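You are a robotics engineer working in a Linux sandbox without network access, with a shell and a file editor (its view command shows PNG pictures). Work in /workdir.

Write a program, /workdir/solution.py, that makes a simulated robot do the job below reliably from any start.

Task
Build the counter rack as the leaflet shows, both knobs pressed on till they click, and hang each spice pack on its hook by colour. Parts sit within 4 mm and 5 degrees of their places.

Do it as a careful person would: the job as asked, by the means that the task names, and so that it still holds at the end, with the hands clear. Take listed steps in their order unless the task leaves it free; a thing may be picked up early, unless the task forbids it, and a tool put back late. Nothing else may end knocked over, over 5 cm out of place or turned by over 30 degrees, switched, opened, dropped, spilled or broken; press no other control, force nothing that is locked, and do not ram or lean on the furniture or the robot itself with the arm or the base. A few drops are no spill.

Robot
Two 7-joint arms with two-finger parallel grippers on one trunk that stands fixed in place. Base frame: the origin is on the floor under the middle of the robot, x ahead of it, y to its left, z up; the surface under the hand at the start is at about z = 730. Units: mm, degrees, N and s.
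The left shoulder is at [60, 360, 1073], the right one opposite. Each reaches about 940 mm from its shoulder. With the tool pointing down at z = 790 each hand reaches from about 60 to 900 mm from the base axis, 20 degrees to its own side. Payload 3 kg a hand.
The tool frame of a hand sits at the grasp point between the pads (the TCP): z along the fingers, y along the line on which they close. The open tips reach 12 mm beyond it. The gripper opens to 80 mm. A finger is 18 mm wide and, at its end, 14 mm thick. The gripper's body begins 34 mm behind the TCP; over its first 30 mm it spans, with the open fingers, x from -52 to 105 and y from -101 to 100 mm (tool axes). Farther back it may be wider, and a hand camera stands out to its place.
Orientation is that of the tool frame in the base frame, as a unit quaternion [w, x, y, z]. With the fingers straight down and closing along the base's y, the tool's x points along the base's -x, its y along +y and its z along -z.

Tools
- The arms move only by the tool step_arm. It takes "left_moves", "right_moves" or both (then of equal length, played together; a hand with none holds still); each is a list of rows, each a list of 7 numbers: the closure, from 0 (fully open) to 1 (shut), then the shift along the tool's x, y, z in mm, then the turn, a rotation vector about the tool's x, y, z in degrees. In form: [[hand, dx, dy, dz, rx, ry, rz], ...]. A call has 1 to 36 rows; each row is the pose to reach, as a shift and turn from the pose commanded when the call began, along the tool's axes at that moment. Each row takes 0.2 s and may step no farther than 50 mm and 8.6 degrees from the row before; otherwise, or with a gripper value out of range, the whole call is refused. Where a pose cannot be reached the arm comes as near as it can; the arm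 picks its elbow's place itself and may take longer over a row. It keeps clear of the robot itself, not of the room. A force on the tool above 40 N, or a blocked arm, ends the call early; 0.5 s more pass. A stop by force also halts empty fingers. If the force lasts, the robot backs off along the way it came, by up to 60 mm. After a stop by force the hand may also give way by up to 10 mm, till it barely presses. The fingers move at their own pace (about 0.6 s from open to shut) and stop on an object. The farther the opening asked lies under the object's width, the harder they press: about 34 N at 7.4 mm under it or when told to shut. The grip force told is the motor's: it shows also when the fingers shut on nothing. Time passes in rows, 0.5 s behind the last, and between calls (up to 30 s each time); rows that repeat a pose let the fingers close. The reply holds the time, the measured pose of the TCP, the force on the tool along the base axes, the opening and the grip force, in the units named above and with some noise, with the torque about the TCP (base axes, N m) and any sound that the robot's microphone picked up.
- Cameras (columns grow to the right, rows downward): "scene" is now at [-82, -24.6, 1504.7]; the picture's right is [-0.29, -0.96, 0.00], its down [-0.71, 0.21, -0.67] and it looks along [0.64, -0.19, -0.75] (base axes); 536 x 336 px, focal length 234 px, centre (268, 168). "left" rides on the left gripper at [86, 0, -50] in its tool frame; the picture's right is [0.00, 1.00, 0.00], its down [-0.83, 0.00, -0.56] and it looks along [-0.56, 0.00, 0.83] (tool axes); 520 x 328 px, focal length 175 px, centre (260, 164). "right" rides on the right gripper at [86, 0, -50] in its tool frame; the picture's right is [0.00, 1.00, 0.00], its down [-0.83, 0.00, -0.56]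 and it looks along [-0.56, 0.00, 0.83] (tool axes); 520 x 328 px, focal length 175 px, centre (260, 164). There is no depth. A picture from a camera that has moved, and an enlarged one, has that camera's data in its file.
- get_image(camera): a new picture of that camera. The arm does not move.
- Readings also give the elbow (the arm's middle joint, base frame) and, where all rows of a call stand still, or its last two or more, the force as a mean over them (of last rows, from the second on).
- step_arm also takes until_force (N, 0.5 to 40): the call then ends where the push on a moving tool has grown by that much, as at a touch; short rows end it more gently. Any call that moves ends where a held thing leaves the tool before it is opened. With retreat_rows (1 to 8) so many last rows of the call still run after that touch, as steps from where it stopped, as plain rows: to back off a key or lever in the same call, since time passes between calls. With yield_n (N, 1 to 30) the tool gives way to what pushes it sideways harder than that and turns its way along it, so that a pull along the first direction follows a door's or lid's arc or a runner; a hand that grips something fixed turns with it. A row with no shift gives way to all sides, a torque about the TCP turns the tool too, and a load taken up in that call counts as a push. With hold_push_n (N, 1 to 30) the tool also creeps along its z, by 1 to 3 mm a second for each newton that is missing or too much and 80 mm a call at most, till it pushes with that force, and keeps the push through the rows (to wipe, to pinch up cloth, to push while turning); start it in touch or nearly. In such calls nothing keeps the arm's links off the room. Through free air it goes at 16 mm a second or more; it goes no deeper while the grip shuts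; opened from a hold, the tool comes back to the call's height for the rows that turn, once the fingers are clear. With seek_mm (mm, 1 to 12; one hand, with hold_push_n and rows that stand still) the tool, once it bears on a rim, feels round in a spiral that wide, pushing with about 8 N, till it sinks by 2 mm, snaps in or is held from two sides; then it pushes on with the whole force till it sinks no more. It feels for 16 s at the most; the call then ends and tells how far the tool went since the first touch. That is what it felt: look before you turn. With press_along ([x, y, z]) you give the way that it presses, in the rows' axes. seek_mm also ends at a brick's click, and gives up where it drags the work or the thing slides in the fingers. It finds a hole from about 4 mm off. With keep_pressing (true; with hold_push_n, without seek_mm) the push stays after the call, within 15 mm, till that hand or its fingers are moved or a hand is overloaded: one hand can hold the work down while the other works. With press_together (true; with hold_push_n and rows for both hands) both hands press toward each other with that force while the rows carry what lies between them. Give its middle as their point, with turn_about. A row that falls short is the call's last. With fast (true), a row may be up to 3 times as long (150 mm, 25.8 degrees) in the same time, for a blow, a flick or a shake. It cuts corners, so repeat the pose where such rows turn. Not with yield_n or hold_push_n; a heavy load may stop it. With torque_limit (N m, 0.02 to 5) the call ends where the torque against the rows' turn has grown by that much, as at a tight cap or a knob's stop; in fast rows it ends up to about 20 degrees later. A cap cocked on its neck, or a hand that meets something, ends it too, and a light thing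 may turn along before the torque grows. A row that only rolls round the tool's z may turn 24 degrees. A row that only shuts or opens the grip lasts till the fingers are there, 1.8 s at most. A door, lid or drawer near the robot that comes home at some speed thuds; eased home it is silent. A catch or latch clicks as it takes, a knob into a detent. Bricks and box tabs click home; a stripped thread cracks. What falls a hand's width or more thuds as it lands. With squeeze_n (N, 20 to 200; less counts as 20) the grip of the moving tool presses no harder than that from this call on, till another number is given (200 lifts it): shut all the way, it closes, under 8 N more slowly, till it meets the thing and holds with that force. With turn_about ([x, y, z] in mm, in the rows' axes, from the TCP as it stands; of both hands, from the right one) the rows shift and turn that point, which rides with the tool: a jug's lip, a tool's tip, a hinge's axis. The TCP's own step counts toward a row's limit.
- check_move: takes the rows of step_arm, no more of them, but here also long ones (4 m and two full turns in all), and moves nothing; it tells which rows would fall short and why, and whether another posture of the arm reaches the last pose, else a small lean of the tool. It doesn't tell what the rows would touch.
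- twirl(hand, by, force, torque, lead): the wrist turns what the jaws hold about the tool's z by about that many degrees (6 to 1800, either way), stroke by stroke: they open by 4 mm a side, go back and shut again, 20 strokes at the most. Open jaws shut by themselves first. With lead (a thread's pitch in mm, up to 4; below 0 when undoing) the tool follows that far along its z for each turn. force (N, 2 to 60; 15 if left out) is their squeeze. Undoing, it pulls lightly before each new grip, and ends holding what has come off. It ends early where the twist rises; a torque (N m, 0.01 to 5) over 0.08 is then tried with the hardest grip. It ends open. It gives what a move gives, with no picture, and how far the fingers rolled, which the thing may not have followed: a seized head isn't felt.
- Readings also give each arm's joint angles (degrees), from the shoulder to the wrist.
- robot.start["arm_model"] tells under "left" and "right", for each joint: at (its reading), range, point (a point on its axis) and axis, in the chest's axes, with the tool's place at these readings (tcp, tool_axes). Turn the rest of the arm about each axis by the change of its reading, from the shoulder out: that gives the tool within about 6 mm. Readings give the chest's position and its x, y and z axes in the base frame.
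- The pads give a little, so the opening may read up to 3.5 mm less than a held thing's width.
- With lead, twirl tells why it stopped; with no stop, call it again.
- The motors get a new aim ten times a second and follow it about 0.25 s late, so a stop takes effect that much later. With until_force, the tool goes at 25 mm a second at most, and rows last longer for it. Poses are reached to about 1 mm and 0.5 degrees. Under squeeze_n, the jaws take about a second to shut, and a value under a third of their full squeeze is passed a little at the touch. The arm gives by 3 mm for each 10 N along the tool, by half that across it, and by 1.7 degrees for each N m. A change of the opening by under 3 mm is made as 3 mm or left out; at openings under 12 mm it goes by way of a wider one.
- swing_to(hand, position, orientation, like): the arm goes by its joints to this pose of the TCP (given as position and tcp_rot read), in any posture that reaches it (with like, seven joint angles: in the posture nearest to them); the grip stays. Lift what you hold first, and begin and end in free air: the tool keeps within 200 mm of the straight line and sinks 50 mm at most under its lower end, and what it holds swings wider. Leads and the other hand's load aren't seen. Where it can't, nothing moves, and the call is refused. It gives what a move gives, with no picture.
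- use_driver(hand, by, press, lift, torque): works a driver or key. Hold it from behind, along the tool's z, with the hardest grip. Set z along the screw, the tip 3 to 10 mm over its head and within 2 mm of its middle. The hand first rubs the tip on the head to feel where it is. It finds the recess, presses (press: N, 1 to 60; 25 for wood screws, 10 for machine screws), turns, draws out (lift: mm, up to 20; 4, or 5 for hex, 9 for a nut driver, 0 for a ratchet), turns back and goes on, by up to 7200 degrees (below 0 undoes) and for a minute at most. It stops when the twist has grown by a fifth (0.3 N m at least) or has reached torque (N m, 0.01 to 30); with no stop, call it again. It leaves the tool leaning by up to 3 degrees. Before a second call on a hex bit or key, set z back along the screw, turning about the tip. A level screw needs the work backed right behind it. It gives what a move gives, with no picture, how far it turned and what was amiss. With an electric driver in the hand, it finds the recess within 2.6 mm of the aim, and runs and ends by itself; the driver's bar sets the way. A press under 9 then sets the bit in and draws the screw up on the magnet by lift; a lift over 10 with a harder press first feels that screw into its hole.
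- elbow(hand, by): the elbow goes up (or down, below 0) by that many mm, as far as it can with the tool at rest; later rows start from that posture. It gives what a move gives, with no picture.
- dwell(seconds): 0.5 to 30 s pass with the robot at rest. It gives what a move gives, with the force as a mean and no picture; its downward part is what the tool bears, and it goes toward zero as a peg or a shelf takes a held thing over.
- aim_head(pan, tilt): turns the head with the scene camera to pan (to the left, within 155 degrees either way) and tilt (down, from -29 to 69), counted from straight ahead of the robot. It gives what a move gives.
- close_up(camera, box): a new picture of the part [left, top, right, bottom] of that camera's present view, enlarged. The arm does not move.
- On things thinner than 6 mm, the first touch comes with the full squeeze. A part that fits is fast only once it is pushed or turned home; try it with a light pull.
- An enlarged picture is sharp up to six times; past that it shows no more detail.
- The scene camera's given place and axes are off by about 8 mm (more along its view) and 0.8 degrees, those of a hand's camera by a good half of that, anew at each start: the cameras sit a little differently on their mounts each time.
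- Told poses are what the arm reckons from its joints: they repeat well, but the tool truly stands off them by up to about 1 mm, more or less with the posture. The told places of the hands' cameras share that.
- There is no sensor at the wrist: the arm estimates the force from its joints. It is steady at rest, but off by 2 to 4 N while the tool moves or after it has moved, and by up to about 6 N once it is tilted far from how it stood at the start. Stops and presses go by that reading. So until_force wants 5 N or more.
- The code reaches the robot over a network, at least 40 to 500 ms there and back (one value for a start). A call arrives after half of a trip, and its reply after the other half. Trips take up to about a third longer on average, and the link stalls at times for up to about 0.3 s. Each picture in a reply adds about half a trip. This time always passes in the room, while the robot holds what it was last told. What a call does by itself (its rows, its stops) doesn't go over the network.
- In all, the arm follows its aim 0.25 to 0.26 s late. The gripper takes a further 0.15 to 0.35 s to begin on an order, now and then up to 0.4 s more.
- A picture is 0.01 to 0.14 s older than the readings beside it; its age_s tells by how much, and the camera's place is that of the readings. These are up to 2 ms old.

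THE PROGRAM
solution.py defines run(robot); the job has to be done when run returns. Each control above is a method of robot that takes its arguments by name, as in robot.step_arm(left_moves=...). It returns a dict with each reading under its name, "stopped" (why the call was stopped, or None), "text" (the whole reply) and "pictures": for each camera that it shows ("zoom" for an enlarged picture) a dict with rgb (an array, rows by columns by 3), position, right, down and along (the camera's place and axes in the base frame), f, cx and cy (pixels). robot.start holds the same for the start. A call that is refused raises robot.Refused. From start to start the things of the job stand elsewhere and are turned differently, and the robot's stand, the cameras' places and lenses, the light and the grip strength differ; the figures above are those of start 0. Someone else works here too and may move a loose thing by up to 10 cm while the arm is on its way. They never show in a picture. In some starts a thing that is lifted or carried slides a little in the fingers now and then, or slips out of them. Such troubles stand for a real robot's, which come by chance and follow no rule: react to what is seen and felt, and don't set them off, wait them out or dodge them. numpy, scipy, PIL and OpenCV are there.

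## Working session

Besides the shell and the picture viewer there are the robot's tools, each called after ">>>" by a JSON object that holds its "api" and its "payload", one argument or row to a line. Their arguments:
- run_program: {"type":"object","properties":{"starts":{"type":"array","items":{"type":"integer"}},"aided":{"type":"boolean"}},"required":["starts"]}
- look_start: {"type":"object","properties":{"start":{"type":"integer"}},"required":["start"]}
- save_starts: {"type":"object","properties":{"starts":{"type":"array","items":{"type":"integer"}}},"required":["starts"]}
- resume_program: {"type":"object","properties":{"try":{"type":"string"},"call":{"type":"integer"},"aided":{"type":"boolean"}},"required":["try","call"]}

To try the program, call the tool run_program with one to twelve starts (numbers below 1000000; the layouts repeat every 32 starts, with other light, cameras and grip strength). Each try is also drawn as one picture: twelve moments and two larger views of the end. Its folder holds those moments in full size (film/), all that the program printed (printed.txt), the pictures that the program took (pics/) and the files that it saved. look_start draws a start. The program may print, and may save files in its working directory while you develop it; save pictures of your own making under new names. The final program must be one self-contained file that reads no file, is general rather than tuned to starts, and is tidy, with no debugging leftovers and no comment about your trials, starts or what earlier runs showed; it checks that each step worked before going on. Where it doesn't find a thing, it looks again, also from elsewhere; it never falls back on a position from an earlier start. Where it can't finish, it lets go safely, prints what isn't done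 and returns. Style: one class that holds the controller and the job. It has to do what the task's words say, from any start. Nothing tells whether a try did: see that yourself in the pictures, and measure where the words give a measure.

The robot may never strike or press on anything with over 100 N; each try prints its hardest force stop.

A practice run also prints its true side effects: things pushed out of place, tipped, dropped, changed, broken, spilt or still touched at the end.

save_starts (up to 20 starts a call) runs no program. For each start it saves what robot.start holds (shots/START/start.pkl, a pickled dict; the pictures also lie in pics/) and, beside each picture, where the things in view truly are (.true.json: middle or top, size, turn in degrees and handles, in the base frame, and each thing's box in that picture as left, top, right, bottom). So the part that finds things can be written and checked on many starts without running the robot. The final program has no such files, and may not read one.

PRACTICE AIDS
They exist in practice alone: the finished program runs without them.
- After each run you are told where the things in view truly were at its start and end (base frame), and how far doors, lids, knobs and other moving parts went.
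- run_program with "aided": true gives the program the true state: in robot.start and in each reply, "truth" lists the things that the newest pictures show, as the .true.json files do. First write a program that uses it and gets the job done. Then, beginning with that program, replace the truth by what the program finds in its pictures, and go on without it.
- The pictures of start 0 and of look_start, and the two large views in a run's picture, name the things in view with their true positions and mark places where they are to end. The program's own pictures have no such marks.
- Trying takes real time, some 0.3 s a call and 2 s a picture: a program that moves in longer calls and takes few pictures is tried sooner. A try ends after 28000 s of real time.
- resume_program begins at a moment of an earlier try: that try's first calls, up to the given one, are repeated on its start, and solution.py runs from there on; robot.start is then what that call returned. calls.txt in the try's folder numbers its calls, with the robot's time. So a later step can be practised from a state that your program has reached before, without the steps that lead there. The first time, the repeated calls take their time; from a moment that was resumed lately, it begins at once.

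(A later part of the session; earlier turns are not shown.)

```bash
cd /workdir; cat src/e_kit.py src/f_plan.py
```

```text
# ---------------------------------------------------------------- the kit

SIDES = (1, -1)
HOOK_HOLES = (96, 32, -32, -96)
PACK_COLOURS = ('green', 'yellow', 'red', 'blue')
POST_HOLDERS = [(72.5, 215 * s) for s in SIDES]
PACK_HOLDERS = list(product((-87.5, 2.5), (-240, -328)))
HOOK_HOLDERS = [(7.5, 225), (7.5, 280), (-77.5, 280), (-77.5, 335)]
SIGN_HOLDER, SIGN_DRAWN_OUT = 107.5, -158

BOARD = shape([('plain', block(118, 333, 0, 3))]
              + [('wood', block(5, 332, 0.5, 2.5, 56 * s)) for s in SIDES]
              + [('wood', block(36, 36, 0, 26, x, y)) for x, y in POST_HOLDERS]
              + [('wood', block(24, 62, 0, 36, x, y)) for x, y in PACK_HOLDERS]
              + [('wood', block(21, 21, 0, 16, x, y)) for x, y in HOOK_HOLDERS]
              + [('wood', block(24, 8, 0, 8, -153, 65 * s)) for s in SIDES]
              + [('wood', block(10, 14, 0, 12, SIGN_HOLDER, 70 * s)) for s in SIDES])

# Behind the board the leaflet leans on its stand; on the wall there is a shelf above it and a lower one to its left.
OFF_LIMITS = np.r_[skin(solid('white', np.r_[block(0, 500, 0, 0, 155, -10), block(10, 500, 268, 268, 340, -10)]), 10),
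                   skin(solid('wood', box((0, 300), (-600, 600), (660, 760))), 30),
                   skin(solid('wood', box((180, 400), (600, 1000), (430, 760))), 30)]

ACROSS_X, ACROSS_Y, ACROSS_Z = spin(z=90), np.eye(4), spin(x=90)


def grips(points, closing, width, backs, cost=0, firm=True):
    """Tool poses in a part's frame, all round the closing line, with the TCP by `backs` short of the points."""
    return [Bag(tool=pose(point, closing) @ spin(y=pitch) @ spin(z=flip) @ shift(z=-back),
                width=width, cost=cost + 2 * (back - backs[0]), firm=firm)
            for point, pitch, flip, back in product(points, range(0, 360, 15), (0, 180), backs)]


def rolls(point, axis, step):
    return [about(point, spin(**{axis: a})) for a in range(0, 360, step)]


def kind_of(model, symmetry=360, lies=(), twins=(), holders=(), holds=(), way_in=(), play=1.0, push=8, bearing=0):
    """A kind of part.

    symmetry: the turn about its z that leaves it the same; lies: how it may rest other than upright;
    twins: moves after which its colours look much the same; way_in: its offsets from its place, from
    just clear of the rack on; play: how well it has to be aimed; push: the force that seats it.
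    """
    return Bag(shape=model, symmetry=symmetry, lies=np.array([np.eye(4), np.eye(4), *lies]), twins=twins[1:],
               holders=holders, grips=holds, way_in=np.array(way_in, float), play=play, push=push, bearing=bearing)


FOOT = kind_of(shape([('red', block(105, 320, 0, 16))]
                     + [('black', lathe((14, 16), (14, 46), x=27.5, y=140 * s)) for s in SIDES]),
               twins=rolls((0, 0, 0), 'z', 180))

POST = kind_of(shape([('wood', lathe((7, 0), (7, 160))), ('wood', lathe((4, 160), (4, 183), (1.4, 187)))]),
               symmetry=1, lies=[spin(y=90), spin(y=85), spin(y=95)], twins=rolls((0, 0, 93), 'y', 180),
               holders=POST_HOLDERS, way_in=[(0, 0, 47), (0, 0, 0)], push=10,
               holds=grips([(0, 0, 157)], ACROSS_Y, 14, [0])
               + grips([(0, 0, 145), (0, 0, 115), (0, 0, 85)], ACROSS_Y, 14, [4, 7, 10, 13], cost=8))

RAIL = kind_of(shape([('red', block(28, 312, -16, 0))]
                     + [('black', np.array([(9 + leaf * x, 64 * s + y, z) for y in (-8, 8)
                                            for x, z in ((1.7, 0), (5, 0), (1.7, 10), (6.3, 18.3))]))
                        for s, leaf in product(SIDES, SIDES)],
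                     [(ring(4.65, z, 0, 140 * s), way * UP) for s in SIDES for z, way in ((0, 1), (-16, -1))]
                     + [(ring(6.22, 0, -5, y, corners=4), UP) for y in HOOK_HOLES]),
               lies=[spin(y=a) for a in (0, 25, -25, 90, -90, 180)],
               twins=[spin(z=a) @ roll for a in (0, 180) for roll in rolls((0, 0, -8), 'y', 30)],
               way_in=[(0, 0, 33), (0, 0, 0)], push=10,
               holds=grips([(0, 0, -8)], ACROSS_X, 28, [5.5, 8])
               + grips([(0, 30, -8), (0, -30, -8)], ACROSS_X, 28, [5.5, 8], cost=25)
               + grips([(0, 100, -8), (0, -100, -8)], ACROSS_X, 28, [5.5], cost=60, firm=False)
               + grips([(0, 0, -8)], ACROSS_Z, 16, [4, 10], cost=30))

KNOB = kind_of(shape([('black', lathe((10, 0), (10, 17.8), (8.8, 19)))], [(ring(4.4, 0), -UP)]),
               symmetry=1, lies=[spin(y=90), spin(y=180)], way_in=[(0, 0, 14), (0, 0, 0)], push=26,
               twins=rolls((0, 0, 9.5), 'y', 90) + rolls((0, 0, 9.5), 'x', 90)[1::2],
               holds=grips([(0, 0, 9.5)], ACROSS_Y, 20, [5.5, 8]))

HOOK = kind_of(shape([('white', rounded(block(11.6, 13.6, 1.2, 13.8), 1.2)),
                      ('white', rounded(box((-45.5, -4), (-1, 1), (6.2, 8.2)), 1)),
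                      ('white', rounded(np.r_[block(0, 2, 6.2, 8.2, -45), block(0, 2, 8.7, 10.7, -54.3)], 1)),
                      ('cream', rounded(block(6.4, 6.4, -13.2, 2), 0.8))]),
               lies=[spin(y=-22), spin(y=-22), spin(x=90), spin(x=-90), spin(x=180), spin(y=90)],
               twins=rolls((0, 0, 7), 'x', 18), holders=[(x, y, 15.5) for x, y in HOOK_HOLDERS],
               way_in=[(0, 0, 17), (0, 0, 0)], play=0.35, push=6,
               holds=grips([(0, 0, 7.5)], ACROSS_Y, 16, [7, 10])
               + grips([(-3.5, 0, 7.5)], ACROSS_Y, 16, [7, 10], cost=10)
               + grips([(0, 0, 7.2)], ACROSS_X, 14, [15.6], cost=40)
               + grips([(-22, 0, 7), (-36, 0, 7)], ACROSS_Y, 4, [3, 6], cost=50, firm=False)
               + grips([(-22, 0, 7), (-36, 0, 7)], ACROSS_Z, 4, [3, 6], cost=50, firm=False))

PACKS = [kind_of(shape([(colour, block(2.4, 56, 91, 125)),
                        ('film', np.r_[block(5.2, 52, 0, 91), block(10, 42, 5, 86)])],
                       [(ring(5.9, 1.2 * s, 112.5)[:, ::-1], np.array([s, 0, 0])) for s in SIDES]),
                 symmetry=180, lies=[spin(y=90), spin(y=90), spin(y=45), spin(x=90)], holders=PACK_HOLDERS,
                 way_in=[(-35, 0, 6.4), (-27, 0, 6.2), (-18, 0, 3.9), (0, 0, 3), (0, 0, 0)], push=0, bearing=116.3,
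                 holds=grips([(0, 19, 125), (0, -19, 125)], ACROSS_X, 2.4, [0])
                 + grips([(0, 0, 75), (0, 0, 45)], ACROSS_Y, 52, [8, 12, 15], cost=40))
         for colour in PACK_COLOURS]

SIGN = kind_of(shape([('green', block(2, 200, 45, 55)), ('cream', block(2, 200, 0, 45))], printed=True),
               symmetry=180, lies=[spin(y=45), spin(y=90)], twins=rolls((0, 0, 50), 'y', 15),
               holders=[(SIGN_HOLDER, 0), (SIGN_HOLDER, SIGN_DRAWN_OUT)], way_in=[(0, 0, 24), (-2.5, 0, 0)], push=10,
               holds=grips([(0, 0, 49)], ACROSS_X, 2, [0, 5])
               + grips([(0, y, 49) for y in (-85, -35, 35, 85)], ACROSS_X, 2, [0, 5], cost=25))


def leaflet(foot):
    """The places in the leaflet's order. Each has its `seat` on the first of its `bases`, by which it is aimed at."""
    def place(name, kind, seat, *bases):
        return Bag(name=name, kind=kind, seat=np.array(seat, float), bases=bases, part=None)

    ground = Bag(part=foot)
    ends = ('left', 'right')
    posts = [place(f'{end} post', POST, (27.5, 140 * s, 4), ground) for end, s in zip(ends, SIDES)]
    rail = place('rail', RAIL, (27.5, 0, 180), ground, *posts)
    knobs = [place(f'{end} knob', KNOB, (0, 0, 177), post, rail) for end, post in zip(ends, posts)]
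    hooks = [place(f'hook {k + 1}', HOOK, (-5, y, 0), rail) for k, y in enumerate(HOOK_HOLES)]
    packs = [place(f'{colour} pack', kind, (-27.5, 0, 7.2), hook, rail)
             for colour, kind, hook in zip(PACK_COLOURS, PACKS, hooks)]
    return [*posts, rail, *knobs, *hooks, *packs, place('sign', SIGN, (9, 0, 0), rail)]


# ---------------------------------------------------------------- room for the hand

DETOUR = 200
YAWS = range(0, 360, 45)


def line(start, goal, pace):
    """Poses along the straight way to the goal."""
    distance, twist = gap(start, goal)
    count = int(np.ceil(max(distance / pace, twist / min(8, pace)) - 1e-3))
    six = np.r_[apply(inverse(start), goal[:3, 3]), turn_of(inverse(start) @ goal)]
    return [start @ nudge(six * k / count) for k in range(1, count + 1)]


def sweep(arm, start, goal, pace):
    """Poses along the way on which the joints go evenly from one posture to the other."""
    count = np.abs(goal - start).max() / 10
    while True:
        poses = [chain(arm, joints)[0] for joints in np.linspace(start, goal, int(count) + 2)]
        excess = (np.array([gap(a, b) for a, b in zip(poses, poses[1:])]) / (pace, 8)).max()
        if excess <= 1:
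            return poses[1:]
        count = (len(poses) - 1) * excess


def station(mount, spot, yaw, pitch, height):
    """The tool pose from which the hand's camera, at this height over the spot, sees it clear of the fingers."""
    tool = spin(z=yaw) @ spin(y=pitch) @ DOWN
    camera = tool @ mount @ spin(x=-7)
    return pose(spot + camera[:3, 2] * height / camera[2, 2] - camera[:3, 3], tool)


def hand_boxes(opening):
    """The lower and upper corners of boxes round the hand, in the tool's frame: fingers, palm, the rest."""
    fingers = [[(-x, s * (opening / 2 + inner), top), (x, s * (opening / 2 + outer), tip)] for s in SIDES
               for x, inner, outer, top, tip in ((9, 0, 15, -7, 12), (10, 5, 21, -16, -7), (11, 10, 27, -36, -16))]
    palm = [[(-19, -101, -64), (19, 101, -34)], [(-32, -104, -104), (32, 104, -64)]]
    plug = [[(-53, -20, -90), (-25, 20, -42)]]
    camera = [[(70, -22, -85), (106, 22, -47)], [(20, -10, -100), (80, 10, -60)]]
    wrist = [[(-55, -55, -300), (55, 55, -100)], [(-90, -90, -265), (90, 90, -150)]]
    return np.sort(np.array(fingers + palm + plug + camera + wrist, float), axis=1)


def links_of(arm, joints):
    """Convex pieces round an arm: its column, shoulder, upper arm, elbow and forearm."""
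    _, (_, shoulder, _, elbow, _, wrist, _), axes = chain(arm, joints)
    return [rounded(np.array(ends), radius) for ends, radius in (
        ([shoulder - 330 * UP, shoulder], 85), (shoulder + 75 * np.outer(SIDES, axes[1]), 70), ([shoulder, elbow], 85),
        (elbow + 50 * np.outer(SIDES, axes[3]), 70), ([elbow, wrist], 85))]


def room(tool, opening, points, floor):
    """How far the hand stays from the points and from the floor, counted up to 25 mm."""
    low, high = hand_boxes(opening).transpose(1, 0, 2)
    local = apply(inverse(tool), points[points @ tool[:3, 2] < tool[:3, 3] @ tool[:3, 2] + 37])
    local = np.float32(local[np.maximum(np.abs(local[:, 0]), np.abs(local[:, 1])) < 130].T.copy())
    beside = np.maximum(np.float32(low)[..., None] - local, local - np.float32(high)[..., None]).max(1)
    above = tool[2, 3] + np.minimum(low * tool[2, :3], high * tool[2, :3]).sum(1) - floor
    gaps = np.minimum(beside.min(1, initial=99), above)
    return min(25, gaps[:6].min(), (gaps[6:].min() - 1) * 0.6)


def pinched(model, place, width):
    """Whether a part that has this pose in the tool's frame lies between the pads."""
    x, y, z = apply(place, model.cloud).T
    return np.any((np.abs(x) < 9) & (np.abs(y) > width / 2 - 2) & (np.abs(z - 2.5) < 8))


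def tilt(tool):
    return angle(tool[:3, 2], -UP)


def lowest(model, place):
    return apply(place, model.corners)[:, 2].min()


def nearest(kind, place, other):
    """Of the poses that the part's symmetry makes equal to `place`, the one most like the other."""
    R = place[:3, :3].T @ other[:3, :3]
    return place @ spin(z=round(bearing([R[0, 0] + R[1, 1], R[1, 0] - R[0, 1]]) / kind.symmetry) * kind.symmetry)


def equals(kind, place):
    """Poses that the part's symmetry makes equal to `place`; a round part's first has its y level."""
    if kind.symmetry == 1:
        place = place @ spin(z=bearing(place[2, :2]))
    return np.array([place @ spin(z=a) for a in range(0, 360, max(kind.symmetry, 15))])


def standoff(kind, grip):
    """How far the open hand has to draw back to be clear of the part."""
    points = apply(inverse(grip), kind.shape.cloud)
    return 24 - points[np.abs(points[:, 0]) < 14, 2].min(initial=0)


def strain(arm, tool):
    """How awkward a pose is for an arm; infinite where it is out of reach."""
    joints = posture(arm, tool)
    if joints is None:
        return np.inf
    margins = np.minimum(joints - arm.low, arm.high - joints)
    return (((19 - margins).clip(0) ** 2).sum() / 4 + max(0, 60 - joints[3]) + max(0, abs(joints[4]) - 45) / 2
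            + 0.04 * (164 - margins[6]))


def access(arm, kind, tool, grip, space, spares):
    """The cost of coming to and leaving this tool pose with open fingers, and the best opening for it."""
    best = np.inf, None
    for k, spare in enumerate(spares):
        opening = min(grip.width + spare, 80)
        clear = room(tool, opening, space.points, space.floor)
        if clear > 0.3 and 40 / (1 + clear) + 5 * k < best[0]:
            best = 40 / (1 + clear) + 5 * k, opening
    if best[1] is None or room(tool, grip.width, space.points, space.floor) < 0:
        return np.inf, None
    back = tool @ shift(z=-standoff(kind, grip.tool))
    way = [shift(z=rise) @ back for rise in np.arange(0, max(40, space.floor + 230 - back[2, 3]), 35)]
    clear = min(room(step, best[1], space.points, -np.inf) for step in [tool, tool @ shift(z=-12), *way])
    if clear < 0.3:
        return np.inf, None
    return best[0] + 80 / (1 + clear) + max(strain(arm, step) for step in (tool, back, shift(z=50) @ back)), best[1]


def cheapest(options, surcharge, margin):
    """The option that costs about the least with its surcharge, which is slow to work out."""
    best = Bag(cost=np.inf)
    for option in sorted(options, key=lambda option: option.cost):
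        if option.cost + margin > best.cost:
            break
        option = Bag(**vars(option))
        option.cost += surcharge(option)
        if option.cost < best.cost:
            best = option
    return best


def best_end(arm, kind, grip, choices, space, spares=(10, 6)):
    """The best of the tool poses at which to take or to leave a part, with the fingers' opening for it."""
    def surcharge(choice):
        cost, choice.opening = access(arm, kind, choice.tool, grip, space, spares)
        return cost

    return cheapest(choices, surcharge, 11)


def takings(kind, places, grip):
    """Tool poses that come at a part from above. A tool rolled nearer to level rights the part as it closes."""
    choices = []
    for tool in places @ grip.tool:
        if tool[2, 2] < -0.55 and abs(tool[2, 1]) < (0.1 if len(places) > 1 else 0.72):
            roll = 90 - angle(tool[:3, 1], UP)
            for eased in np.unique(np.minimum([0, 12, 24], abs(roll)) // 4 * 4):
                level = tool @ about((0, 0, 6), spin(x=np.sign(roll) * eased))
                choices.append(Bag(tool=level, cost=1.2 * eased + tilt(level) ** 2 / 70))
    return choices if choices and room(grip.tool, grip.width + 4, kind.shape.cloud, -np.inf) > 1 else []


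def seatings(part, seat, mounts):
    """Gives the function that lists the tool poses at which a grip has the part in its seat.

    They are the better the less the tool leans, and where the head and the hand see the seat from unlike sides.
    """
    kind, head = part.kind, mounts['scene'][:3, 3]
    places, mouth = equals(kind, nearest(kind, seat, part.pose)), apply(seat, kind.bearing * UP)
    palm = screen([box(*corners.T) for corners in hand_boxes(20)[6:]], None).shape

    def endings(hand, grip):
        lean, choices = tilt(seat @ grip.tool), []
        for k, tool in enumerate(places @ grip.tool if grip.firm and lean < 95 else []):
            alike = unit(head - mouth) @ unit((tool @ mounts[hand])[:3, 3] - mouth)
            unseen = hidden(mouth + ring(6, 0), head, hulls_of([body(palm, tool)])).mean()
            turned_round = k > 0 and kind.symmetry == 180
            choices.append(Bag(tool=tool, cost=lean ** 2 / 35 + 45 * alike ** 4 + 45 * unseen + 60 * turned_round))
        return choices

    return endings


def restings(kind, space, board, arms, main, yaws=YAWS):
    """Gives the function that lists tool poses for laying a part down: upright, in the open and within easy reach."""
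    spots = apply(board, box((-175, -145, -115), range(-160, 400, 40), [0]))
    openness = space.tree.query(spots + 15 * UP)[0].clip(0, 80) + space.tree.query(spots + 170 * UP)[0] / 2

    def endings(hand, grip):
        reach = [np.abs(length((spots - arms[each].points[0])[:, :2]) - 510).clip(130) for each in (hand, main)]
        costs = (sum(reach) / 2 - openness) / 3
        choices = []
        for (cost, lean), yaw in product(leans(kind, grip, space.floor), yaws):
            tool = spin(z=yaw) @ lean
            marks = apply(tool @ inverse(grip.tool), kind.shape.marks)
            moves = (spots - (marks.min(0) + marks.max(0)) / 2) * [1, 1, 0]
            marks = marks + moves[:, None]
            fits = apply(inverse(board), marks)[..., 0].min(1) > -212
            fits &= space.tree.query(marks, distance_upper_bound=15)[0].min(1) > 14
            choices += [Bag(tool=pose(moves[k]) @ tool, cost=cost + costs[k] - costs.min())
                        for k in np.argsort(costs + 999 * ~fits)[:3] if fits[k]]
        return choices

    return endings


def leans(kind, grip, floor):
    """The best leans and heights of the tool for setting a part down: as upright and as gently as may be."""
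    low, high = hand_boxes(min(80, grip.width + 10)).transpose(1, 0, 2)
    centre, options = kind.shape.cloud.mean(0), []
    for pitch, roll in product(range(-60, 61, 4), (-40, -20, -10, 0, 10, 20, 40)):
        tool = DOWN @ spin(x=roll) @ spin(y=pitch)
        place = tool @ inverse(grip.tool)
        touching = floor - lowest(kind.shape, place)
        clear = floor - (np.minimum(low * tool[2, :3], high * tool[2, :3]).sum(1) - np.repeat([1.5, 4], [6, 7])).min()
        askew, toppling = angle(place[:3, 2], UP), 20 + 2 * (touching + apply(place, centre)[2] - floor)
        cost = 2 * askew + toppling * (askew > 6) + 3 * max(0, clear - touching) + tilt(tool) ** 2 / 90
        options.append((cost, shift(z=max(touching, clear)) @ tool))
    return sorted(options, key=lambda option: option[0])[:4:3]


def makeshift_grips(part, dice):
    """Random grips that pinch a part, as it lies, between opposite spots: enough to move it into the open."""
    model, found = part.shape, []
    for mark in apply(part.pose, dice.choice(model.cloud, 1200)):
        lean = spin(*dice.normal(0, 18, 2).clip(-38, 38)) @ spin(z=dice.uniform(0, 360)) @ DOWN
        tool = inverse(part.pose) @ pose(mark, lean) @ shift(z=-8)
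        points = apply(inverse(tool), model.cloud)
        points = points[(np.abs(points[:, 0]) < 10) & (points[:, 2] < 13)]
        low, high = points[:, 1].min(), points[:, 1].max()
        padded = points[(np.abs(points[:, 0]) < 7) & (np.abs(points[:, 2] - 2) < 8)]
        one, other = padded[padded[:, 1] < low + 0.6, ::2], padded[padded[:, 1] > high - 0.6, ::2]
        skew = length(one[:, None] - other).min(initial=99) / (high - low + 2)
        if skew < 0.3 and 1.5 < high - low < 70:
            found.append(Bag(tool=tool @ shift(y=(low + high) / 2), width=high - low, cost=100 * skew, firm=False))
    return found


def handling(part, holds, arms, main, space, endings):
    """The best hand and grip for a part, with the tool poses at which to take it and to give it up."""
    kind, options = part.kind, []
    places = equals(kind, part.pose)
    for grip in holds:
        takes = takings(kind, places if kind.symmetry == 1 and grip.firm else part.pose[None], grip)
        if takes:
            cost = grip.cost + min(take.cost for take in takes)
            options += [Bag(part=part, hand=hand, grip=grip, takes=takes, cost=cost + 90 * (hand != main))
                        for hand in arms]

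    def surcharge(option):
        arm = arms[option.hand]
        option.take = best_end(arm, kind, option.grip, option.takes, space, spares=(18, 10, 6))
        if option.take.cost == np.inf:
            return np.inf
        option.give = best_end(arm, kind, option.grip, endings(option.hand, option.grip), space)
        return option.take.cost - min(take.cost for take in option.takes) + option.give.cost

    return cheapest(options, surcharge, 24)
```

```bash
cd /workdir; sed -n 268,400p src/g_job.py
```

```text
        for yaw, pitch, y in ((0, 0, -230), (-85, 15, -120), (-65, -14, 120), (0, 32, 120), (0, 0, 230),
                              (90, 28, 120), (150, 25, 0), (80, -14, -150)):
            spot = apply(self.foot.pose, (0, side * y, 20))
            tool = station(self.mounts[self.hand], spot, bearing(spot - arm.points[0]) + side * yaw, pitch, 310)
            if posture(arm, tool, 7) is not None and room(tool, 80, space.points, space.floor) > 20:
                self.travel(tool)
                views.append(self.shoot(self.hand, apply(self.foot.pose, block(190, 400, 0, 50))))
        align([self.foot], self.foot.pose, (12, 12, 4, 0.01, 0.01, 1.5), views, [], self.dice, coarse=4)
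        self.calibrate(self.hand, views, [self.foot], freedom([self.foot], (20, 20, 20, 0.02, 0.02, 3)))
        self.board.pose = self.foot.pose
        self.foot.pose = shift(z=self.feel_foot()) @ self.foot.pose
        self.calibrate(self.hand, views, [self.foot], freedom([self.foot], (5, 5, 0.1, 0.02, 0.02, 1)))
        self.board.pose = self.foot.pose

    def feel_foot(self):
        """Touches the foot lightly; gives how much higher it is than it looked."""
        touching = self.foot.pose @ shift(z=16 + 12) @ DOWN
        self.opening = 30
        self.travel(shift(z=14) @ touching)
        missed = self.slide(shift(z=-16) @ touching, 1, until_force=7)
        higher = self.tool()[2, 3] - touching[2, 3]
        self.rise(100)
        return 0 if missed or abs(higher) > 11 else higher

    def calibrate(self, camera, views, things, *freedoms):
        """Corrects a camera's mount, and its views, so that the things appear where they are."""
        mount = freedom(views, (6, 0.6))
        if fit(views, things, [mount, *freedoms], self.known(self.board, *things), (12, 12, 8, 8, 5, 4, 3, 2)) < 0.65:
            raise RuntimeError(f'the {camera} camera does not show the foot where it should be')
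        self.remount(camera, views, mount.moved)
        self.tints[camera] = np.median([board_tint(view, self.foot.pose) for view in views], axis=0)

    def remount(self, camera, views, change):
        self.mounts[camera] = self.mounts[camera] @ change
        for view in views:
            view.pose = view.pose @ change

    def adopt(self, camera, views):
        """Calibrates a further camera on the foot and the board, once these are known."""
        ghost, eye = body(FOOT.shape, self.foot.pose), views[0].pose
        align([ghost], eye, (4, 4, 10, 0.7, 0.7, 0.7), views[:1], self.known(self.foot), self.dice, coarse=4)
        self.remount(camera, views, inverse(eye) @ self.foot.pose @ inverse(ghost.pose) @ eye)
        self.calibrate(camera, views, [self.foot, self.board])

    def survey(self, zones, wanted):
        """Looks zones over: forgets the loose parts that have left their places in them and finds missing ones.

        A faint find of the wanted kind gets a closer look.
        """
        looks = [(zone, self.look(zone)) for zone in zones]
        for (zone, views), part in product(looks, self.loose_parts()):
            if views and part.pose is not None and length((middle_of(part) - zone.middle)[:2]) < zone.radius - 30:
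                ghost = body(part.shape, part.pose)
                if fit(views, [ghost], [loose(ghost, (1, 1))], self.known(part), reaches=(3, 2)) < 0.4:
                    self.lose(part)
        absent = []
        for part in sorted(self.parts, key=lambda part: -len(part.shape.cloud)):
            if part.pose is None and not among(part.kind, absent):
                found = self.best_find(part, looks)
                if found.score > CLEAR:
                    part.pose, part.last = found.pose, None
                elif not (found.score > FAINT and part.kind is wanted and self.locate(part, found.pose)):
                    absent.append(part.kind)

    def best_find(self, part, looks, *hints):
        """Searches the views of zones for a part; the hints, its holders and its open seat are tried first."""
        kind = part.kind
        hints = [*hints, *(self.board.pose @ shift(*holder) for holder in kind.holders),
                 *(self.seat(place) for place in self.open_places()[:1] if place.kind is kind)]
        finds = [search(kind, views, self.known(part), zone, self.dice, hints) for zone, views in looks if views]
        return max(finds, key=lambda found: found.score, default=Bag(score=-1))

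    def loose_parts(self):
        return [part for part in self.parts if not among(part, [place.part for place in self.places])]

    def at_hand(self, kind):
        return [part for part in self.loose_parts() if part.kind is kind and part.pose is not None]

    def seek(self, kind):
        """The loose parts of a kind. Lost parts are sought where they were last, then all over the board."""
        def around(x, y, radius):
            return self.zone(apply(self.board.pose, (x, y, 20)), radius)

        for part in self.parts:
            if part.pose is None and part.last is not None:
                x, y, _ = apply(inverse(self.board.pose), part.last)
                self.survey([around(x, y, 130 + part.shape.radius / 2)], part.kind)
                part.last = None
        if not self.at_hand(kind):
            self.survey([around(-45, y, 230) for y in (-270, 0, 290)], kind)
        for y, x in product((200, 400, 0, -200, -400), (-160, 50)):
            if not self.at_hand(kind):
                self.survey([around(x, y, 160)], kind)
        return self.at_hand(kind)

    def locate(self, part, hint):
        """Takes a close look from three sides at where a part should be, every other time without the head."""
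        zone = self.zone(apply(hint, part.shape.middle), part.shape.radius + 25)
        found = self.best_find(part, [(zone, self.look(zone, head=part.tries % 2))], hint)
        if found.score > LIKELY:
            part.pose, part.last = found.pose, None
        return found.score > LIKELY

    def measure(self, part, place=None, views=None):
        """Fits a part, and what carries the place, to the views, or as the hand and the head see them now.

        Gives the share of the part's outline that was found, and the pose of the place's base.
        """
        bases = [base.part for base in place.bases] if place else []
        mouth = apply(bases[0].pose, place.seat) if place else middle_of(part)
        if not views:
            points = np.vstack([apply(part.pose, part.shape.marks), mouth])
            views = [self.shoot(self.hand, rounded(points, 12), 2.6)]
            views[0].doubt = 0.01, 0.01
            if self.head_sees(points, 0.2):
                views.append(self.shoot('scene', rounded(points, 45)))

        def fitted(start, frame, doubt):
            others = self.known(part, *bases)
            return refit(body(part.shape, start), frame, doubt, bases, pose(mouth), views, others, self.dice)

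        if part is self.held:
            best = self.fit_in_hand(fitted, np.array([3, 0.7, 3, 0.6, 6, 0.6]) * len(views) / 2)
        else:
            doubt = 1.5, 1.5, 1.5 if place else 0.15, *[min(2.5, 100 / part.shape.radius)] * 3
            best = fitted(part.pose, pose(middle_of(part)), doubt)
        part.pose = best.pose
        return best.share, best.base

    def fit_in_hand(self, fitted, doubt):
        """The best fit of the held part: as it was gripped, as it was last seen, or slid down from there."""
        part, tool = self.held, self.tool()
        caught_anew = abs(self.width() - self.grip.width) > 3
```

```bash
cd /workdir; cat dev/debug.py; cat dev/off.py; ls runs | tail -12
```

```text
# ================================================================ practice only
import pickle, time, traceback, functools, os
from PIL import Image
np.set_printoptions(precision=1, suppress=True, linewidth=200)
_LOG = open('log.txt', 'w'); _T0 = time.time(); _S = Bag(me=None, n=0, calls=0, events=[], views=None)
NAMES = {id(k): n for k, n in zip([FOOT, POST, RAIL, KNOB, HOOK, SIGN, *PACKS], ['foot', 'post', 'rail', 'knob', 'hook', 'sign', 'pepper', 'turmeric', 'chilli', 'cinnamon'])}
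SHAPES = {id(k.shape): NAMES[id(k)] for k in [FOOT, POST, RAIL, KNOB, HOOK, SIGN, *PACKS]}; SHAPES[id(BOARD)] = 'board'
def L(*a): print(f'{time.time()-_T0:4.0f} c{_S.calls}', *a, file=_LOG, flush=True)
def P(T):
    if T is None: return 'None'
    T = inverse(_S.me.board.pose) @ T
    return f"{T[:3,3]}{Rotation.from_matrix(T[:3,:3]).as_euler('ZYX', degrees=True)}".replace('  ', ' ')
def TP(T):
    T = inverse(_S.me.board.pose) @ T; l, y = lean_and_yaw(T); return f"{T[:3,3]} y{y:.0f} l{l[:2].round()}"
def six(T): return np.r_[T[:3, 3], turn_of(T)]
def sheet(name, views, things, others):
    _S.n += 1; ims = []
    for v in views:
        im = np.uint8(255 * (v.image.clip(0, 255) / 255) ** .7)
        for k, t in enumerate(things):
            for p in outline(t, v, hulls_of([*others, *things]), 3).pixels:
                x, y = np.round(p).astype(int); im[y, x] = [(0, 255, 255), (255, 0, 255), (0, 255, 0), (0, 0, 255)][k % 4]
        ims.append(im[4:332, 8:528] if len(v.cover) > 1 else im[::-1, ::-1])
    Image.fromarray(np.hstack(ims)).save(f'd{_S.n:03}_{name}.jpg', quality=92, subsampling=0); return f'd{_S.n:03}'
def dump(name, views, bodies, **more):
    pickle.dump(dict(views=[dict(png=cv2.imencode('.png', v.rgb)[1], **{k: x for k, x in vars(v).items() if k not in ('image', 'edges', 'paints', 'rgb', 'cover')}, cover=[([s.corners for s in c.shape.solids], c.pose) for c in v.cover]) for v in views],
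                     bodies=[(SHAPES[id(b.shape)], b.pose) for b in bodies], tints=_S.me.tints, **more), open(f'{name}.pkl', 'wb'))
def wrapm(name):
    def deco(f):
        old = getattr(RackBuilder, name); setattr(RackBuilder, name, lambda self, *a, **k: f(old, self, *a, **k))
    return deco
def wrapf(name):
    def deco(f):
        old = globals()[name]; globals()[name] = lambda *a, **k: f(old, *a, **k)
    return deco
@wrapf('view_of')
def _(old, pic, *a):
    v = old(pic, *a); v.rgb = np.asarray(pic['rgb']); return v
@wrapm('shoot')
def _(old, s, cam, *a, **k):
    _S.calls += 1; v = old(s, cam, *a, **k); v.camera = cam; return v
@wrapm('order')
def _(old, s, control, **k):
    _S.calls += 1
    try: old(s, control, **k)
    finally:
        r = s.reply; heard = r['text'].partition('heard')[2].split('\n')[0]
        if r['stopped'] or heard : L('   ', control, k.get('by', ''), (r['stopped'] or '')[:70], heard, r[s.hand + '_wrist_force'], TP(s.tool()))
@wrapf('fit')
def _(old, views, things, freedoms, others=(), *a, **k):
    q = old(views, things, freedoms, others, *a, **k); _S.fit = (views, things, others); return q
@wrapm('look')
def _(old, s, zone, *a, **k):
    _S.views = old(s, zone, *a, **k); zone.views = _S.views; return _S.views
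@wrapm('calibrate')
def _(old, s, cam, views, *f):
    b = s.mounts[cam]
    try: old(s, cam, views, *f)
    finally: L('calibrate', cam, len(views), six(inverse(b) @ s.mounts[cam]), six(s.foot.pose), np.multiply(100, s.tints.get(cam, 0)))
@wrapm('find_foot')
def _(old, s):
    old(s); L('foot', six(s.foot.pose))
@wrapf('search')
def _(old, kind, views, known, zone, dice, hints=()):
    f = old(kind, views, known, zone, dice, hints); _S.found = f
    if f.score > .2: L('  search', NAMES[id(kind)], f'{f.score:.2f}', P(f.pose))
    return f
@wrapm('survey')
def _(old, s, zones, *a):
    K = [body(b.shape, b.pose) for b in s.known()]; old(s, zones, *a)
    for zone in zones: V = vars(zone).pop('views'); n = sheet('survey', V, s.known()[1:], [s.board]); dump(n, V, K, zone=zone)
    L('survey', n, apply(inverse(s.board.pose), zone.middle), 'missing', [NAMES[id(p.kind)] for p in s.parts if p.pose is None])
@wrapm('locate')
def _(old, s, part, h):
    zone = s.zone(apply(h, part.shape.middle), part.shape.radius + 25); _S.found = None; keep = _S.views
    try: return old(s, part, h)
    finally:
        if _S.found:
            n = sheet('locate', _S.views, [_S.found] if _S.found.score > -1 else [], s.known(part)); dump(n, _S.views, s.known(part), zone=zone, kind=NAMES[id(part.kind)], hint=h); L('locate', n, NAMES[id(part.kind)])
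        _S.views = keep
@wrapm('lose')
def _(old, s, part):
    L('  lose', NAMES[id(part.kind)], P(part.pose)); old(s, part)
@wrapf('refit')
def _(old, *a):
    r = old(*a); _S.fits.append((r, _S.fit)); return r
@wrapm('measure')
def _(old, s, part, place=None, views=None):
    b = part.pose; _S.fits = []; q, base = old(s, part, place, views); _S.fit = [f for r, f in _S.fits if r.pose is part.pose][0]; n = sheet('measure', *_S.fit); bases = [x.part for x in place.bases] if place else []
    dump(n, _S.fit[0], [body(part.shape, b), *bases, *_S.fit[2]], nb=len(bases), tool=s.tool(), held=part is s.held, result=part.pose)
    F = s.tool() if part is s.held else pose(middle_of(part)); M = pose(apply(bases[0].pose, place.seat)) if place else None
    L('  measure', n, f'{q:.2f}', [round(100 * r.share) for r, f in _S.fits][1:], len(_S.fit[0]), 'hand' if part is s.held else 'free', six(inverse(F) @ part.pose @ inverse(b) @ F), 'base', six(inverse(M) @ base @ inverse(bases[0].pose) @ M) if place else '')
    return q, base
@wrapm('offset')
def _(old, s, place, *a):
    o = old(s, place, *a); p = place.part; m = pose(p.shape.middle); L('  offset', place.name, f'{o:.2f}', six(inverse(nearest(p.kind, s.seat(place), p.pose) @ m) @ p.pose @ m)); return o
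@wrapm('plan')
def _(old, s, part, seat=None, holds=None):
    t = time.process_time(); p = old(s, part, seat, holds)
    L('plan', 'makeshift' if holds else 'lay' if seat is None else 'seat', f'{p.cost:.0f} {time.process_time()-t:.1f}s', *((p.hand, 'w', p.grip.width, TP(p.take.tool), p.take.opening, f'{p.take.cost:.0f}', '->', TP(p.give.tool), p.give.opening, f'{p.give.cost:.0f}') if p.cost < np.inf else ())); return p
@wrapm('fingers')
def _(old, s, w):
    old(s, w)
    if w == 0: L('  grip', s.reply[s.hand + '_grip_width'], s.reply[s.hand + '_wrist_force'], np.round(s.reply[s.hand + '_joint angles']))
@wrapm('press')
def _(old, s, kind, home, feel):
    a = s.tool()[:3, 3] - home[:3, 3]; r = old(s, kind, home, feel); L('  press', r, feel, 'from', a, 'to', s.tool()[:3, 3] - home[:3, 3], s.reply[s.hand + '_wrist_force'])
    if not r: _S.events.append('miss ' + NAMES[id(kind)])
    return r
@wrapm('thread')
def _(old, s, way):
    r = old(s, way); L('  thread', r, s.tool()[:3, 3] - way[-1][:3, 3], s.reply[s.hand + '_wrist_force']); return r
@wrapm('lay_down')
def _(old, s, give):
    _S.events.append('laid ' + NAMES[id(s.held.kind)] + ' ' + s.hand[0]); old(s, give)
@wrapm('travel')
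def _(old, s, goal):
    a, ja = s.tool(), s.joints()
    try: old(s, goal)
    except RuntimeError: L('    travel failed', TP(a), ja.round(), '->', TP(goal), 'at', TP(s.tool()), s.joints().round()); raise
    j = s.joints(); m = posture(s.arms[s.hand], goal); g = gap(s.tool(), goal)
    if np.abs(j - m).max() > 35 or max(g) > 4: L('    travel', TP(goal), np.round(g, 1), j.round(), m.round(), s.reply['text'][:200].replace('\n', '|') if max(g) > 4 else '')
    if max(g) > 4: _S.events.append('short')
@wrapm('swing')
def _(old, s, goal, joints):
    j = s.joints(); old(s, goal, joints); L('    swing', j.round(), '->', s.joints().round())
def _step(old, s):
    name = s.open_places()[0].name if old.__name__ == 'fill_place' else old.__name__
    L('=====', name)
    pickle.dump(dict(flags=(s.sign_ready, s.in_doubt), mounts=s.mounts, tints=s.tints, hand=s.hand, opening=s.opening, foot=s.foot.pose, board=s.board.pose, arms=s.arms, lenses={k: {**p, 'rgb': np.asarray(p['rgb']).shape} for k, p in s.robot.start['pictures'].items()},
                     parts=[(p.pose, p.last, p.tries) for p in s.parts], places=[[k for k, p in enumerate(s.parts) if p is pl.part] for pl in s.places]), open(f'state_{_S.calls}.pkl', 'wb'))
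    if len(_S.events) > MAXEV: raise KeyError('too many events')
    try: old(s)
    except Exception as e:
        L('TROUBLE', repr(e)); _S.events.append(f'{name}: {e}'[:60].replace('the ', '')); raise
for _n in ('fill_place', 'review', 'draw_out_sign', 'draw_out_knob', 'straighten'): wrapm(_n)(_step)
MAXEV = 12
@wrapm('feel_foot')
def _(old, s):
    h = old(s); L('feel', h); return h
RESUME = None
def run(robot):
    if RESUME:
        st = pickle.load(open(RESUME, 'rb')); r = dict(robot.dwell(seconds=0.5)); _S.calls = 1
        r['pictures'] = {k: {**p, 'rgb': np.zeros(p['rgb'], np.uint8)} for k, p in st['lenses'].items()}
        robot.start = r; globals()['arm_from'] = lambda start, hand: st['arms'][hand]
    _S.me = s = RackBuilder(robot)
    if RESUME:
        s.mounts, s.tints, s.hand, s.opening, s.foot.pose, s.board.pose = (st[k] for k in ('mounts', 'tints', 'hand', 'opening', 'foot', 'board'))
        s.sign_ready, s.in_doubt = st['flags']
        for p, x in zip(s.parts, st['parts']): p.pose, p.last, p.tries = x
        for pl, k in zip(s.places, st['places']): pl.part = s.parts[k[0]] if k else None
    try: s.build()
    except Exception: print(traceback.format_exc()[-900:])
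    print(f'{time.time()-_T0:.0f}s cpu {time.process_time():.0f}', '; '.join(_S.events))
import glob,pickle,time,sys,os
os.environ.setdefault('OPENBLAS_NUM_THREADS','1')
for _f in sorted(glob.glob('/workdir/src/*.py')): exec(compile(open(_f).read(),_f,'exec'))
np.set_printoptions(precision=2,suppress=True,linewidth=170)
MOUNT0=pose([86,0,-50],np.array([[0,-.8285,-.56],[1,0,0],[0,-.56,.8285]]))
from functools import lru_cache
@lru_cache(None)
def hs(w): return Bag(solids=[solid('x',box(*b.T)) for b in hand_boxes(w)[:8]])
def mk(d,mount=MOUNT0):
    v=view_of(d['pic'],d['tool']@mount,[body(hs(round(d['w'])),d['tool'])]); v.tag=d['tag']; v.tool=d['tool']; v.d=d; return v
def draw(view,things,others=(),gam=0.7):
    im=np.uint8(255*(view.image.clip(0,255)/255)**gam)
    for k,t in enumerate(things):
        o=outline(t,view,hulls_of([*others,*things]),2)
        for p in o.pixels: x,y=np.round(p).astype(int); im[y,x]=[(0,255,255),(255,0,255),(0,255,0),(0,0,255)][k%4]
    return im
def mont(ims,path='/tmp/a.png',cols=3,rot=True,sc=1):
    from PIL import Image
    ims=[i[::-1,::-1] if rot else i for i in ims]
    h=max(i.shape[0] for i in ims);w=max(i.shape[1] for i in ims)
    M=np.zeros((h*((len(ims)+cols-1)//cols),w*cols,3),np.uint8)
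    for k,i in enumerate(ims): M[k//cols*h:k//cols*h+i.shape[0],k%cols*w:k%cols*w+i.shape[1]]=i if i.ndim==3 else i[...,None]
    if sc!=1: M=cv2.resize(M,None,fx=sc,fy=sc,interpolation=cv2.INTER_AREA if sc<1 else cv2.INTER_CUBIC)
    Image.fromarray(M).save(path)
def load(s):
    D=pickle.load(open(f'/workdir/data/c{s}.pkl','rb')); O=D[0]['O']
    V=[mk(d) for d in D if d['tag']=='cal']; foot=body(FOOT,pose(O+[2,-2,1]))
    m=freedom(V,(4,0.6))
    fit(V,[foot],[m,freedom([foot],(20,20,20,.1,.1,3))],reaches=(14,12,8,5,4,3,2,2))
    return D,O,foot,MOUNT0@m.moved,V
STARTS=(3,5,6,7,8,12,15)
KINDS=dict(zip(['foot','post','rail','knob','hook','sign','pepper','turmeric','chilli','cinnamon'],[FOOT,POST,RAIL,KNOB,HOOK,SIGN,*PACKS]))
MODELS={k:v.shape for k,v in KINDS.items()}; MODELS['board']=BOARD
def replay(path):
    D=Bag(**pickle.load(open(path,'rb'))); V=[]
    for d in D.views:
        rgb=cv2.imdecode(d['png'],1)
        v=view_of(dict(rgb=rgb,f=d['f'],cx=d['centre'][0]+.5,cy=d['centre'][1]+.5),d['pose'],[screen(c,p) for c,p in d['cover']],d['doubt'])
        v.camera=d['camera']; v.rgb=rgb; v.paints=paints_in(v,D.tints[v.camera]); V.append(v)
    D.views=V; names=[n for n,p in D.bodies]; D.bodies=[body(MODELS[n],p) for n,p in D.bodies]
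    for n,b in zip(names,D.bodies): b.name=n; b.kind=KINDS.get(n)
    D.board=[b for b in D.bodies if b.name=='board'][0]
    if hasattr(D,'zone'): D.zone.behind=inverse(D.board.pose@shift(x=150))[0]
    return D
def P(D,T):
    T=inverse(D.board.pose)@T
    return f"{T[:3,3].round(1)}{Rotation.from_matrix(T[:3,:3]).as_euler('ZYX',degrees=True).round(1)}"
def six(T): return np.r_[T[:3,3],turn_of(T)]
def show(D,things,others=None):
    return [draw(v,things,D.bodies if others is None else others)[::(1 if v.camera=='scene' else -1),::(1 if v.camera=='scene' else -1)] for v in D.views]
def restore(path):
    st=pickle.load(open(path,'rb')); s=RackBuilder.__new__(RackBuilder)
    s.dice=np.random.default_rng(1); s.arms=st['arms']; s.held=s.grip=None; s.main='right'
    s.foot=body(FOOT.shape,st['foot']); s.board=body(BOARD,st['board']); s.places=leaflet(s.foot)
    s.parts=[Bag(kind=p.kind,shape=p.kind.shape) for p in s.places]
    s.mounts,s.tints,s.hand,s.opening=(st[k] for k in ('mounts','tints','hand','opening'))
    for p,x in zip(s.parts,st['parts']): p.pose,p.last,p.tries=x
    for pl,k in zip(s.places,st['places']): pl.part=s.parts[k[0]] if k else None
    return s
def TP(s,T):
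    T=inverse(s.board.pose)@T; l,y=lean_and_yaw(T); return f"{T[:3,3].round(1)} y{y:.0f} l{l[:2].round()}"
def PL(s,p): return f'{p.cost:.0f} '+(f'{p.hand} w{p.grip.width} {TP(s,p.take.tool)} {p.take.opening} {p.take.cost:.0f} -> {TP(s,p.give.tool)} {p.give.opening} {p.give.cost:.0f}' if p.cost<np.inf else '')
027_start42
027_start47
027_start7
027_start9
028_start65
028_start66
028_start68
028_start72
028_start73
028_start76
028_start78
028_start81
```

```bash
cd /workdir; grep -n "===== sign" runs/028_start66/log.txt | head -3; n=$(grep -n "===== sign" runs/028_start66/log.txt | head -1 | cut -d: -f1); sed -n "$n,+75p" runs/028_start66/log.txt | cut -c1-210
```

```text
206:1486 c423 ===== sign
1486 c423 ===== sign
1514 c430   search sign 0.66 [ 118.4 -158.3  0.3][ 1. -10.8  0. ]
1514 c430 locate d075 sign
1517 c430 plan seat 69 1.5s right w 2 [ 110.7 -243.5   48.4] y92 l[ 15. -10.] 20 29 -> [ 37.6 -85.4 228.8] y90 l[15. -0.] 12 16
1530 c433   measure d076 0.68 [] 2 free [-0.6  0.2  0.1  0.1 -2.2  0.2] base 
1539 c437   grip 2.7 [-2.7, -0.3, 1.8] [ -42.   48.   24.   99.    3.   33. -122.]
1560 c440   measure d077 0.89 [84, 89, 82] 2 hand [-1.5 -0.2  2.4  1.5 27.3  0.2] base [-4.6 -2.7 -6.1  0.5  0.  -0.3]
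1573 c443   measure d078 0.81 [81, 74, 81] 2 hand [-0.5  0.4 -0.4  1.2  0.6 -0.6] base [-4.6 -3.   0.  -0.1  0.  -0.2]
1585 c446   measure d079 0.86 [81, 86, 64] 2 hand [ 3.  -0.4  0.9 -0.2  1.1  1.7] base [-1.8  1.   1.3  0.5 -0.2 -0.5]
1596 c449   measure d080 0.86 [75, 86, 64] 2 hand [-1.6 -0.1 -1.3 -0.3  0.   0.3] base [ 3.2 -0.2  0.2  0.7 -0.  -0.4]
1627 c454     step_arm  stopped in row 19 (right hand): the force on the tool changed by as mu  [-0.2, 0.9, 4.1] [ 39.1 -87.4 237. ] y92 l[44.  2.]
1627 c454   press False 10.0 from [ 1.8 -0.6 24. ] to [ 1.1 -0.3  7.2] [-0.2, 0.9, 4.1]
1638 c457   measure d081 0.86 [83, 86, 66] 2 hand [ 0.4  0.  -0.   0.1 -0.2 -0.1] base [ 0.6 -0.5 -1.3  0.  -0.   0.1]
1676 c463   press True 11.0 from [ 2.4 -0.4 23.5] to [ 1.2 -1.3  0.3] [0.9, -0.1, 19.0]
1686 c467   measure d082 0.74 [] 2 free [-1.6  0.4  4.7  3.5 -2.7  0.3] base [-0.1 -1.5 -0.1  0.6 -0.1 -0.6]
1686 c467   offset sign 1.24 [-1.5  0.6  4.7  4.1 -3.3  0.1]
1693 c470     swing [ -30.    8.   33.  113.  -14.   59. -100.] -> [   0.    6.    2.  114.   -9.   58. -103.]
1708 c475   measure d083 0.82 [] 4 free [-4.   0.1  4.3  1.4  0.1  2. ] base [-0.9 -2.7  0.  -0.  -0.  -0.2]
1708 c475   offset sign 2.68 [-4.6  3.6  9.   5.5 -3.1  2. ]
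1708 c475 TROUBLE RuntimeError('the sign does not sit right')
1712 c477     swing [  2.   5.   0. 114.  -4.  69. -22.] -> [  2.   5.   0. 114.  -4.  69. -22.]
1712 c477 ===== review
1745 c486   measure d084 0.92 [] 4 free [-2.5  0.2 -0.4  0.  -2.2  2.5] base [-3.3  0.3  0.6  0.  -0.7 -0.2]
1745 c486   offset left knob 0.52 [-0.8 -0.6 -1.8 -1.8  1.5 -0.2]
1746 c486   measure d085 0.91 [] 4 free [-3.1  0.3  0.1 -1.4 -2.2  2.1] base [-2.8  0.2  1.  -0.1 -0.1 -0.2]
1746 c486   offset right knob 0.53 [ 0.1  0.  -1.5 -2.6  0.5 -0.4]
1746 c486   measure d086 0.38 [] 4 free [10.4 -6.7  1.7 -2.1  1.4 -0.5] base [-4.1  1.3  0.3 -0.7 -1.4 -2. ]
1746 c486   offset green pack inf [-1.3  0.3 -1.2 -0.5  1.   0.4]
1769 c493   measure d087 0.34 [] 4 free [-6.  -3.5  1.3  0.4  1.4 -3.5] base [-4.7  0.7 -0.4 -0.4 -3.3 -1. ]
1769 c493   offset green pack inf [-1.3  0.3 -1.2 -0.5  1.   0.4]
1769 c493   lose pepper [ 5.8 75.7 69.1][178.8  1.  -0.5]
1769 c493 TROUBLE RuntimeError('the green pack does not sit right')
1773 c495     swing [  12.   30.    6.   78.   -5.   77. -197.] -> [  17.   30.    0.   78.   -2.   77. -198.]
1773 c495 ===== review
1787 c498     swing [-24. -28. -29. 143. -15.  62.  12.] -> [-55. -24.   0. 143.   0.  60.  -0.]
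1813 c506   measure d088 0.91 [] 4 free [-2.9  0.6 -0.6  2.  -1.4 -1. ] base [-3.4  0.3  0.6  0.1 -0.3 -0.2]
1813 c506   offset left knob 0.51 [-0.4 -0.4 -1.9 -1.6 -0.7  0.3]
1814 c506   measure d089 0.90 [] 4 free [-3.6  0.2  0.  -0.2  1.5  1.7] base [-4.4 -0.1  0.6 -0.4 -0.1 -0.2]
1814 c506   offset right knob 0.43 [ 0.2 -1.1 -1.3  1.2 -0.8  0.2]
1815 c506   measure d090 0.53 [] 4 free [ 0.2  0.  -1.6 -0.1  1.2 -3.3] base [-3.9  0.5  0.7  0.   0.1 -0.2]
1815 c506   offset hook 1 1.19 [ 3.9  0.5 -2.7  0.9  0.3 -3.4]
1815 c506   measure d091 0.32 [] 4 free [ 1.5  3.4 -2.9  3.5 -0.6 -2.6] base [-5.2  1.2 -0.2 -0.3 -1.3 -2.3]
1815 c506   offset yellow pack inf [ 1.  -0.1 -0.8  0.5 -1.1 -0.2]
1837 c513   measure d092 0.26 [] 4 free [ 0.9  3.8 -0.8  3.  -2.8  0.3] base [-5.1  1.2 -0.4 -0.4 -2.9 -1.2]
1837 c513   offset yellow pack inf [ 1.  -0.1 -0.8  0.5 -1.1 -0.2]
1837 c513   lose turmeric [ 4.6 11.1 69.6][-1.7 -1.1 0.5]
1837 c513 TROUBLE RuntimeError('the yellow pack does not sit right')
1841 c515     swing [ -17.    9.   20.  115.   -7.   50. -158.] -> [   3.    8.    0.  115.   -3.   50. -161.]
1841 c515 ===== review
1878 c525   measure d093 0.91 [] 4 free [-2.4  0.6 -0.4  0.8  0.4 -1.1] base [-2.8  0.3  0.4  0.1 -0.6 -0.4]
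1878 c525   offset left knob 0.45 [-0.4 -0.4 -1.7  0.5 -0.1  0.2]
1879 c525   measure d094 0.93 [] 4 free [-3.1  0.4  0.  -1.   0.3  2.5] base [-3.9 -0.3  0.6 -0.1 -0.6 -0.3]
1879 c525   offset right knob 0.46 [ 0.6 -1.1 -1.3 -0.1 -0.   0. ]
1879 c525   measure d095 0.66 [] 4 free [-3.8  1.5  0.7  1.  -0.7 -2.1] base [-3.1  0.6  0.4 -0.  -0.4 -0.4]
1879 c525   offset hook 1 0.69 [-1.   1.6 -0.2  2.2 -1.5 -2.2]
1879 c525   measure d096 0.80 [] 4 free [-5.3  2.  -1.   5.3 -5.8 -0.6] base [-3.6  0.6  0.5 -0.  -0.2 -0.4]
1879 c525   offset hook 2 1.81 [-1.5  1.2 -1.4  6.6 -6.1 -0.8]
1899 c532   measure d097 0.74 [] 4 free [-4.2  0.  -2.5 -1.2 -7.4  0.1] base [-3.4  0.   0.8  0.  -0.3 -0.3]
1899 c532   offset hook 2 1.59 [-0.8  0.  -3.1  0.2 -7.9 -0.1]
1899 c532 TROUBLE RuntimeError('the hook 2 does not sit right')
1902 c534     swing [  -4.   21.    8.   93.   -2.   72. -171.] -> [   0.   20.    3.   93.   -0.   72. -172.]
1902 c534 ===== review
1932 c543   measure d098 0.91 [] 4 free [-3.   0.6 -0.1  0.4  1.4  4.5] base [-3.6  0.6  0.9  0.1 -0.5 -0.2]
1932 c543   offset left knob 0.50 [-0.6 -0.5 -1.9  1.5 -0.1 -0.1]
1932 c543   measure d099 0.96 [] 4 free [-3.   0.7  0.1 -1.7  0.2 -2.5] base [-3.4  0.3  1.1 -0.2 -0.2 -0.1]
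1932 c543   offset right knob 0.47 [ 0.1 -0.6 -1.7 -0.2  0.7 -0. ]
1932 c543   measure d100 0.56 [] 4 free [ 0.3  0.4 -0.8  0.7 -0.8 -2. ] base [-4.   0.7  0.9  0.  -0.2 -0.2]
1932 c543   offset hook 1 1.16 [ 4.   0.6 -2.2  1.8 -1.6 -2. ]
1932 c543   measure d101 0.38 [] 4 free [-0.   0.9 -4.1  1.9 -0.8  3.2] base [-5.   1.   0.2 -0.2 -0.  -2.1]
1932 c543   offset red pack inf [ 1.7 -1.1 -1.8  0.4 -1.2  0.1]
1949 c550   measure d102 0.30 [] 4 free [ 2.2 -0.3 -0.6  2.5 -0.8  0. ] base [-5.6  1.3 -0.6 -0.5 -2.1 -1.1]
1949 c550   offset red pack inf [ 1.7 -1.1 -1.8  0.4 -1.2  0.1]
1949 c550   lose chilli [ 3.8 -53.9 68.8][-1.4 -1.2 0.4]
1949 c550 TROUBLE RuntimeError('the red pack does not sit right')
1952 c552     swing [-12. -15.  -7. 139.   5.  54. -68.] -> [-16. -14.  -2. 139.   6.  54. -70.]
1952 c552 ===== review
```

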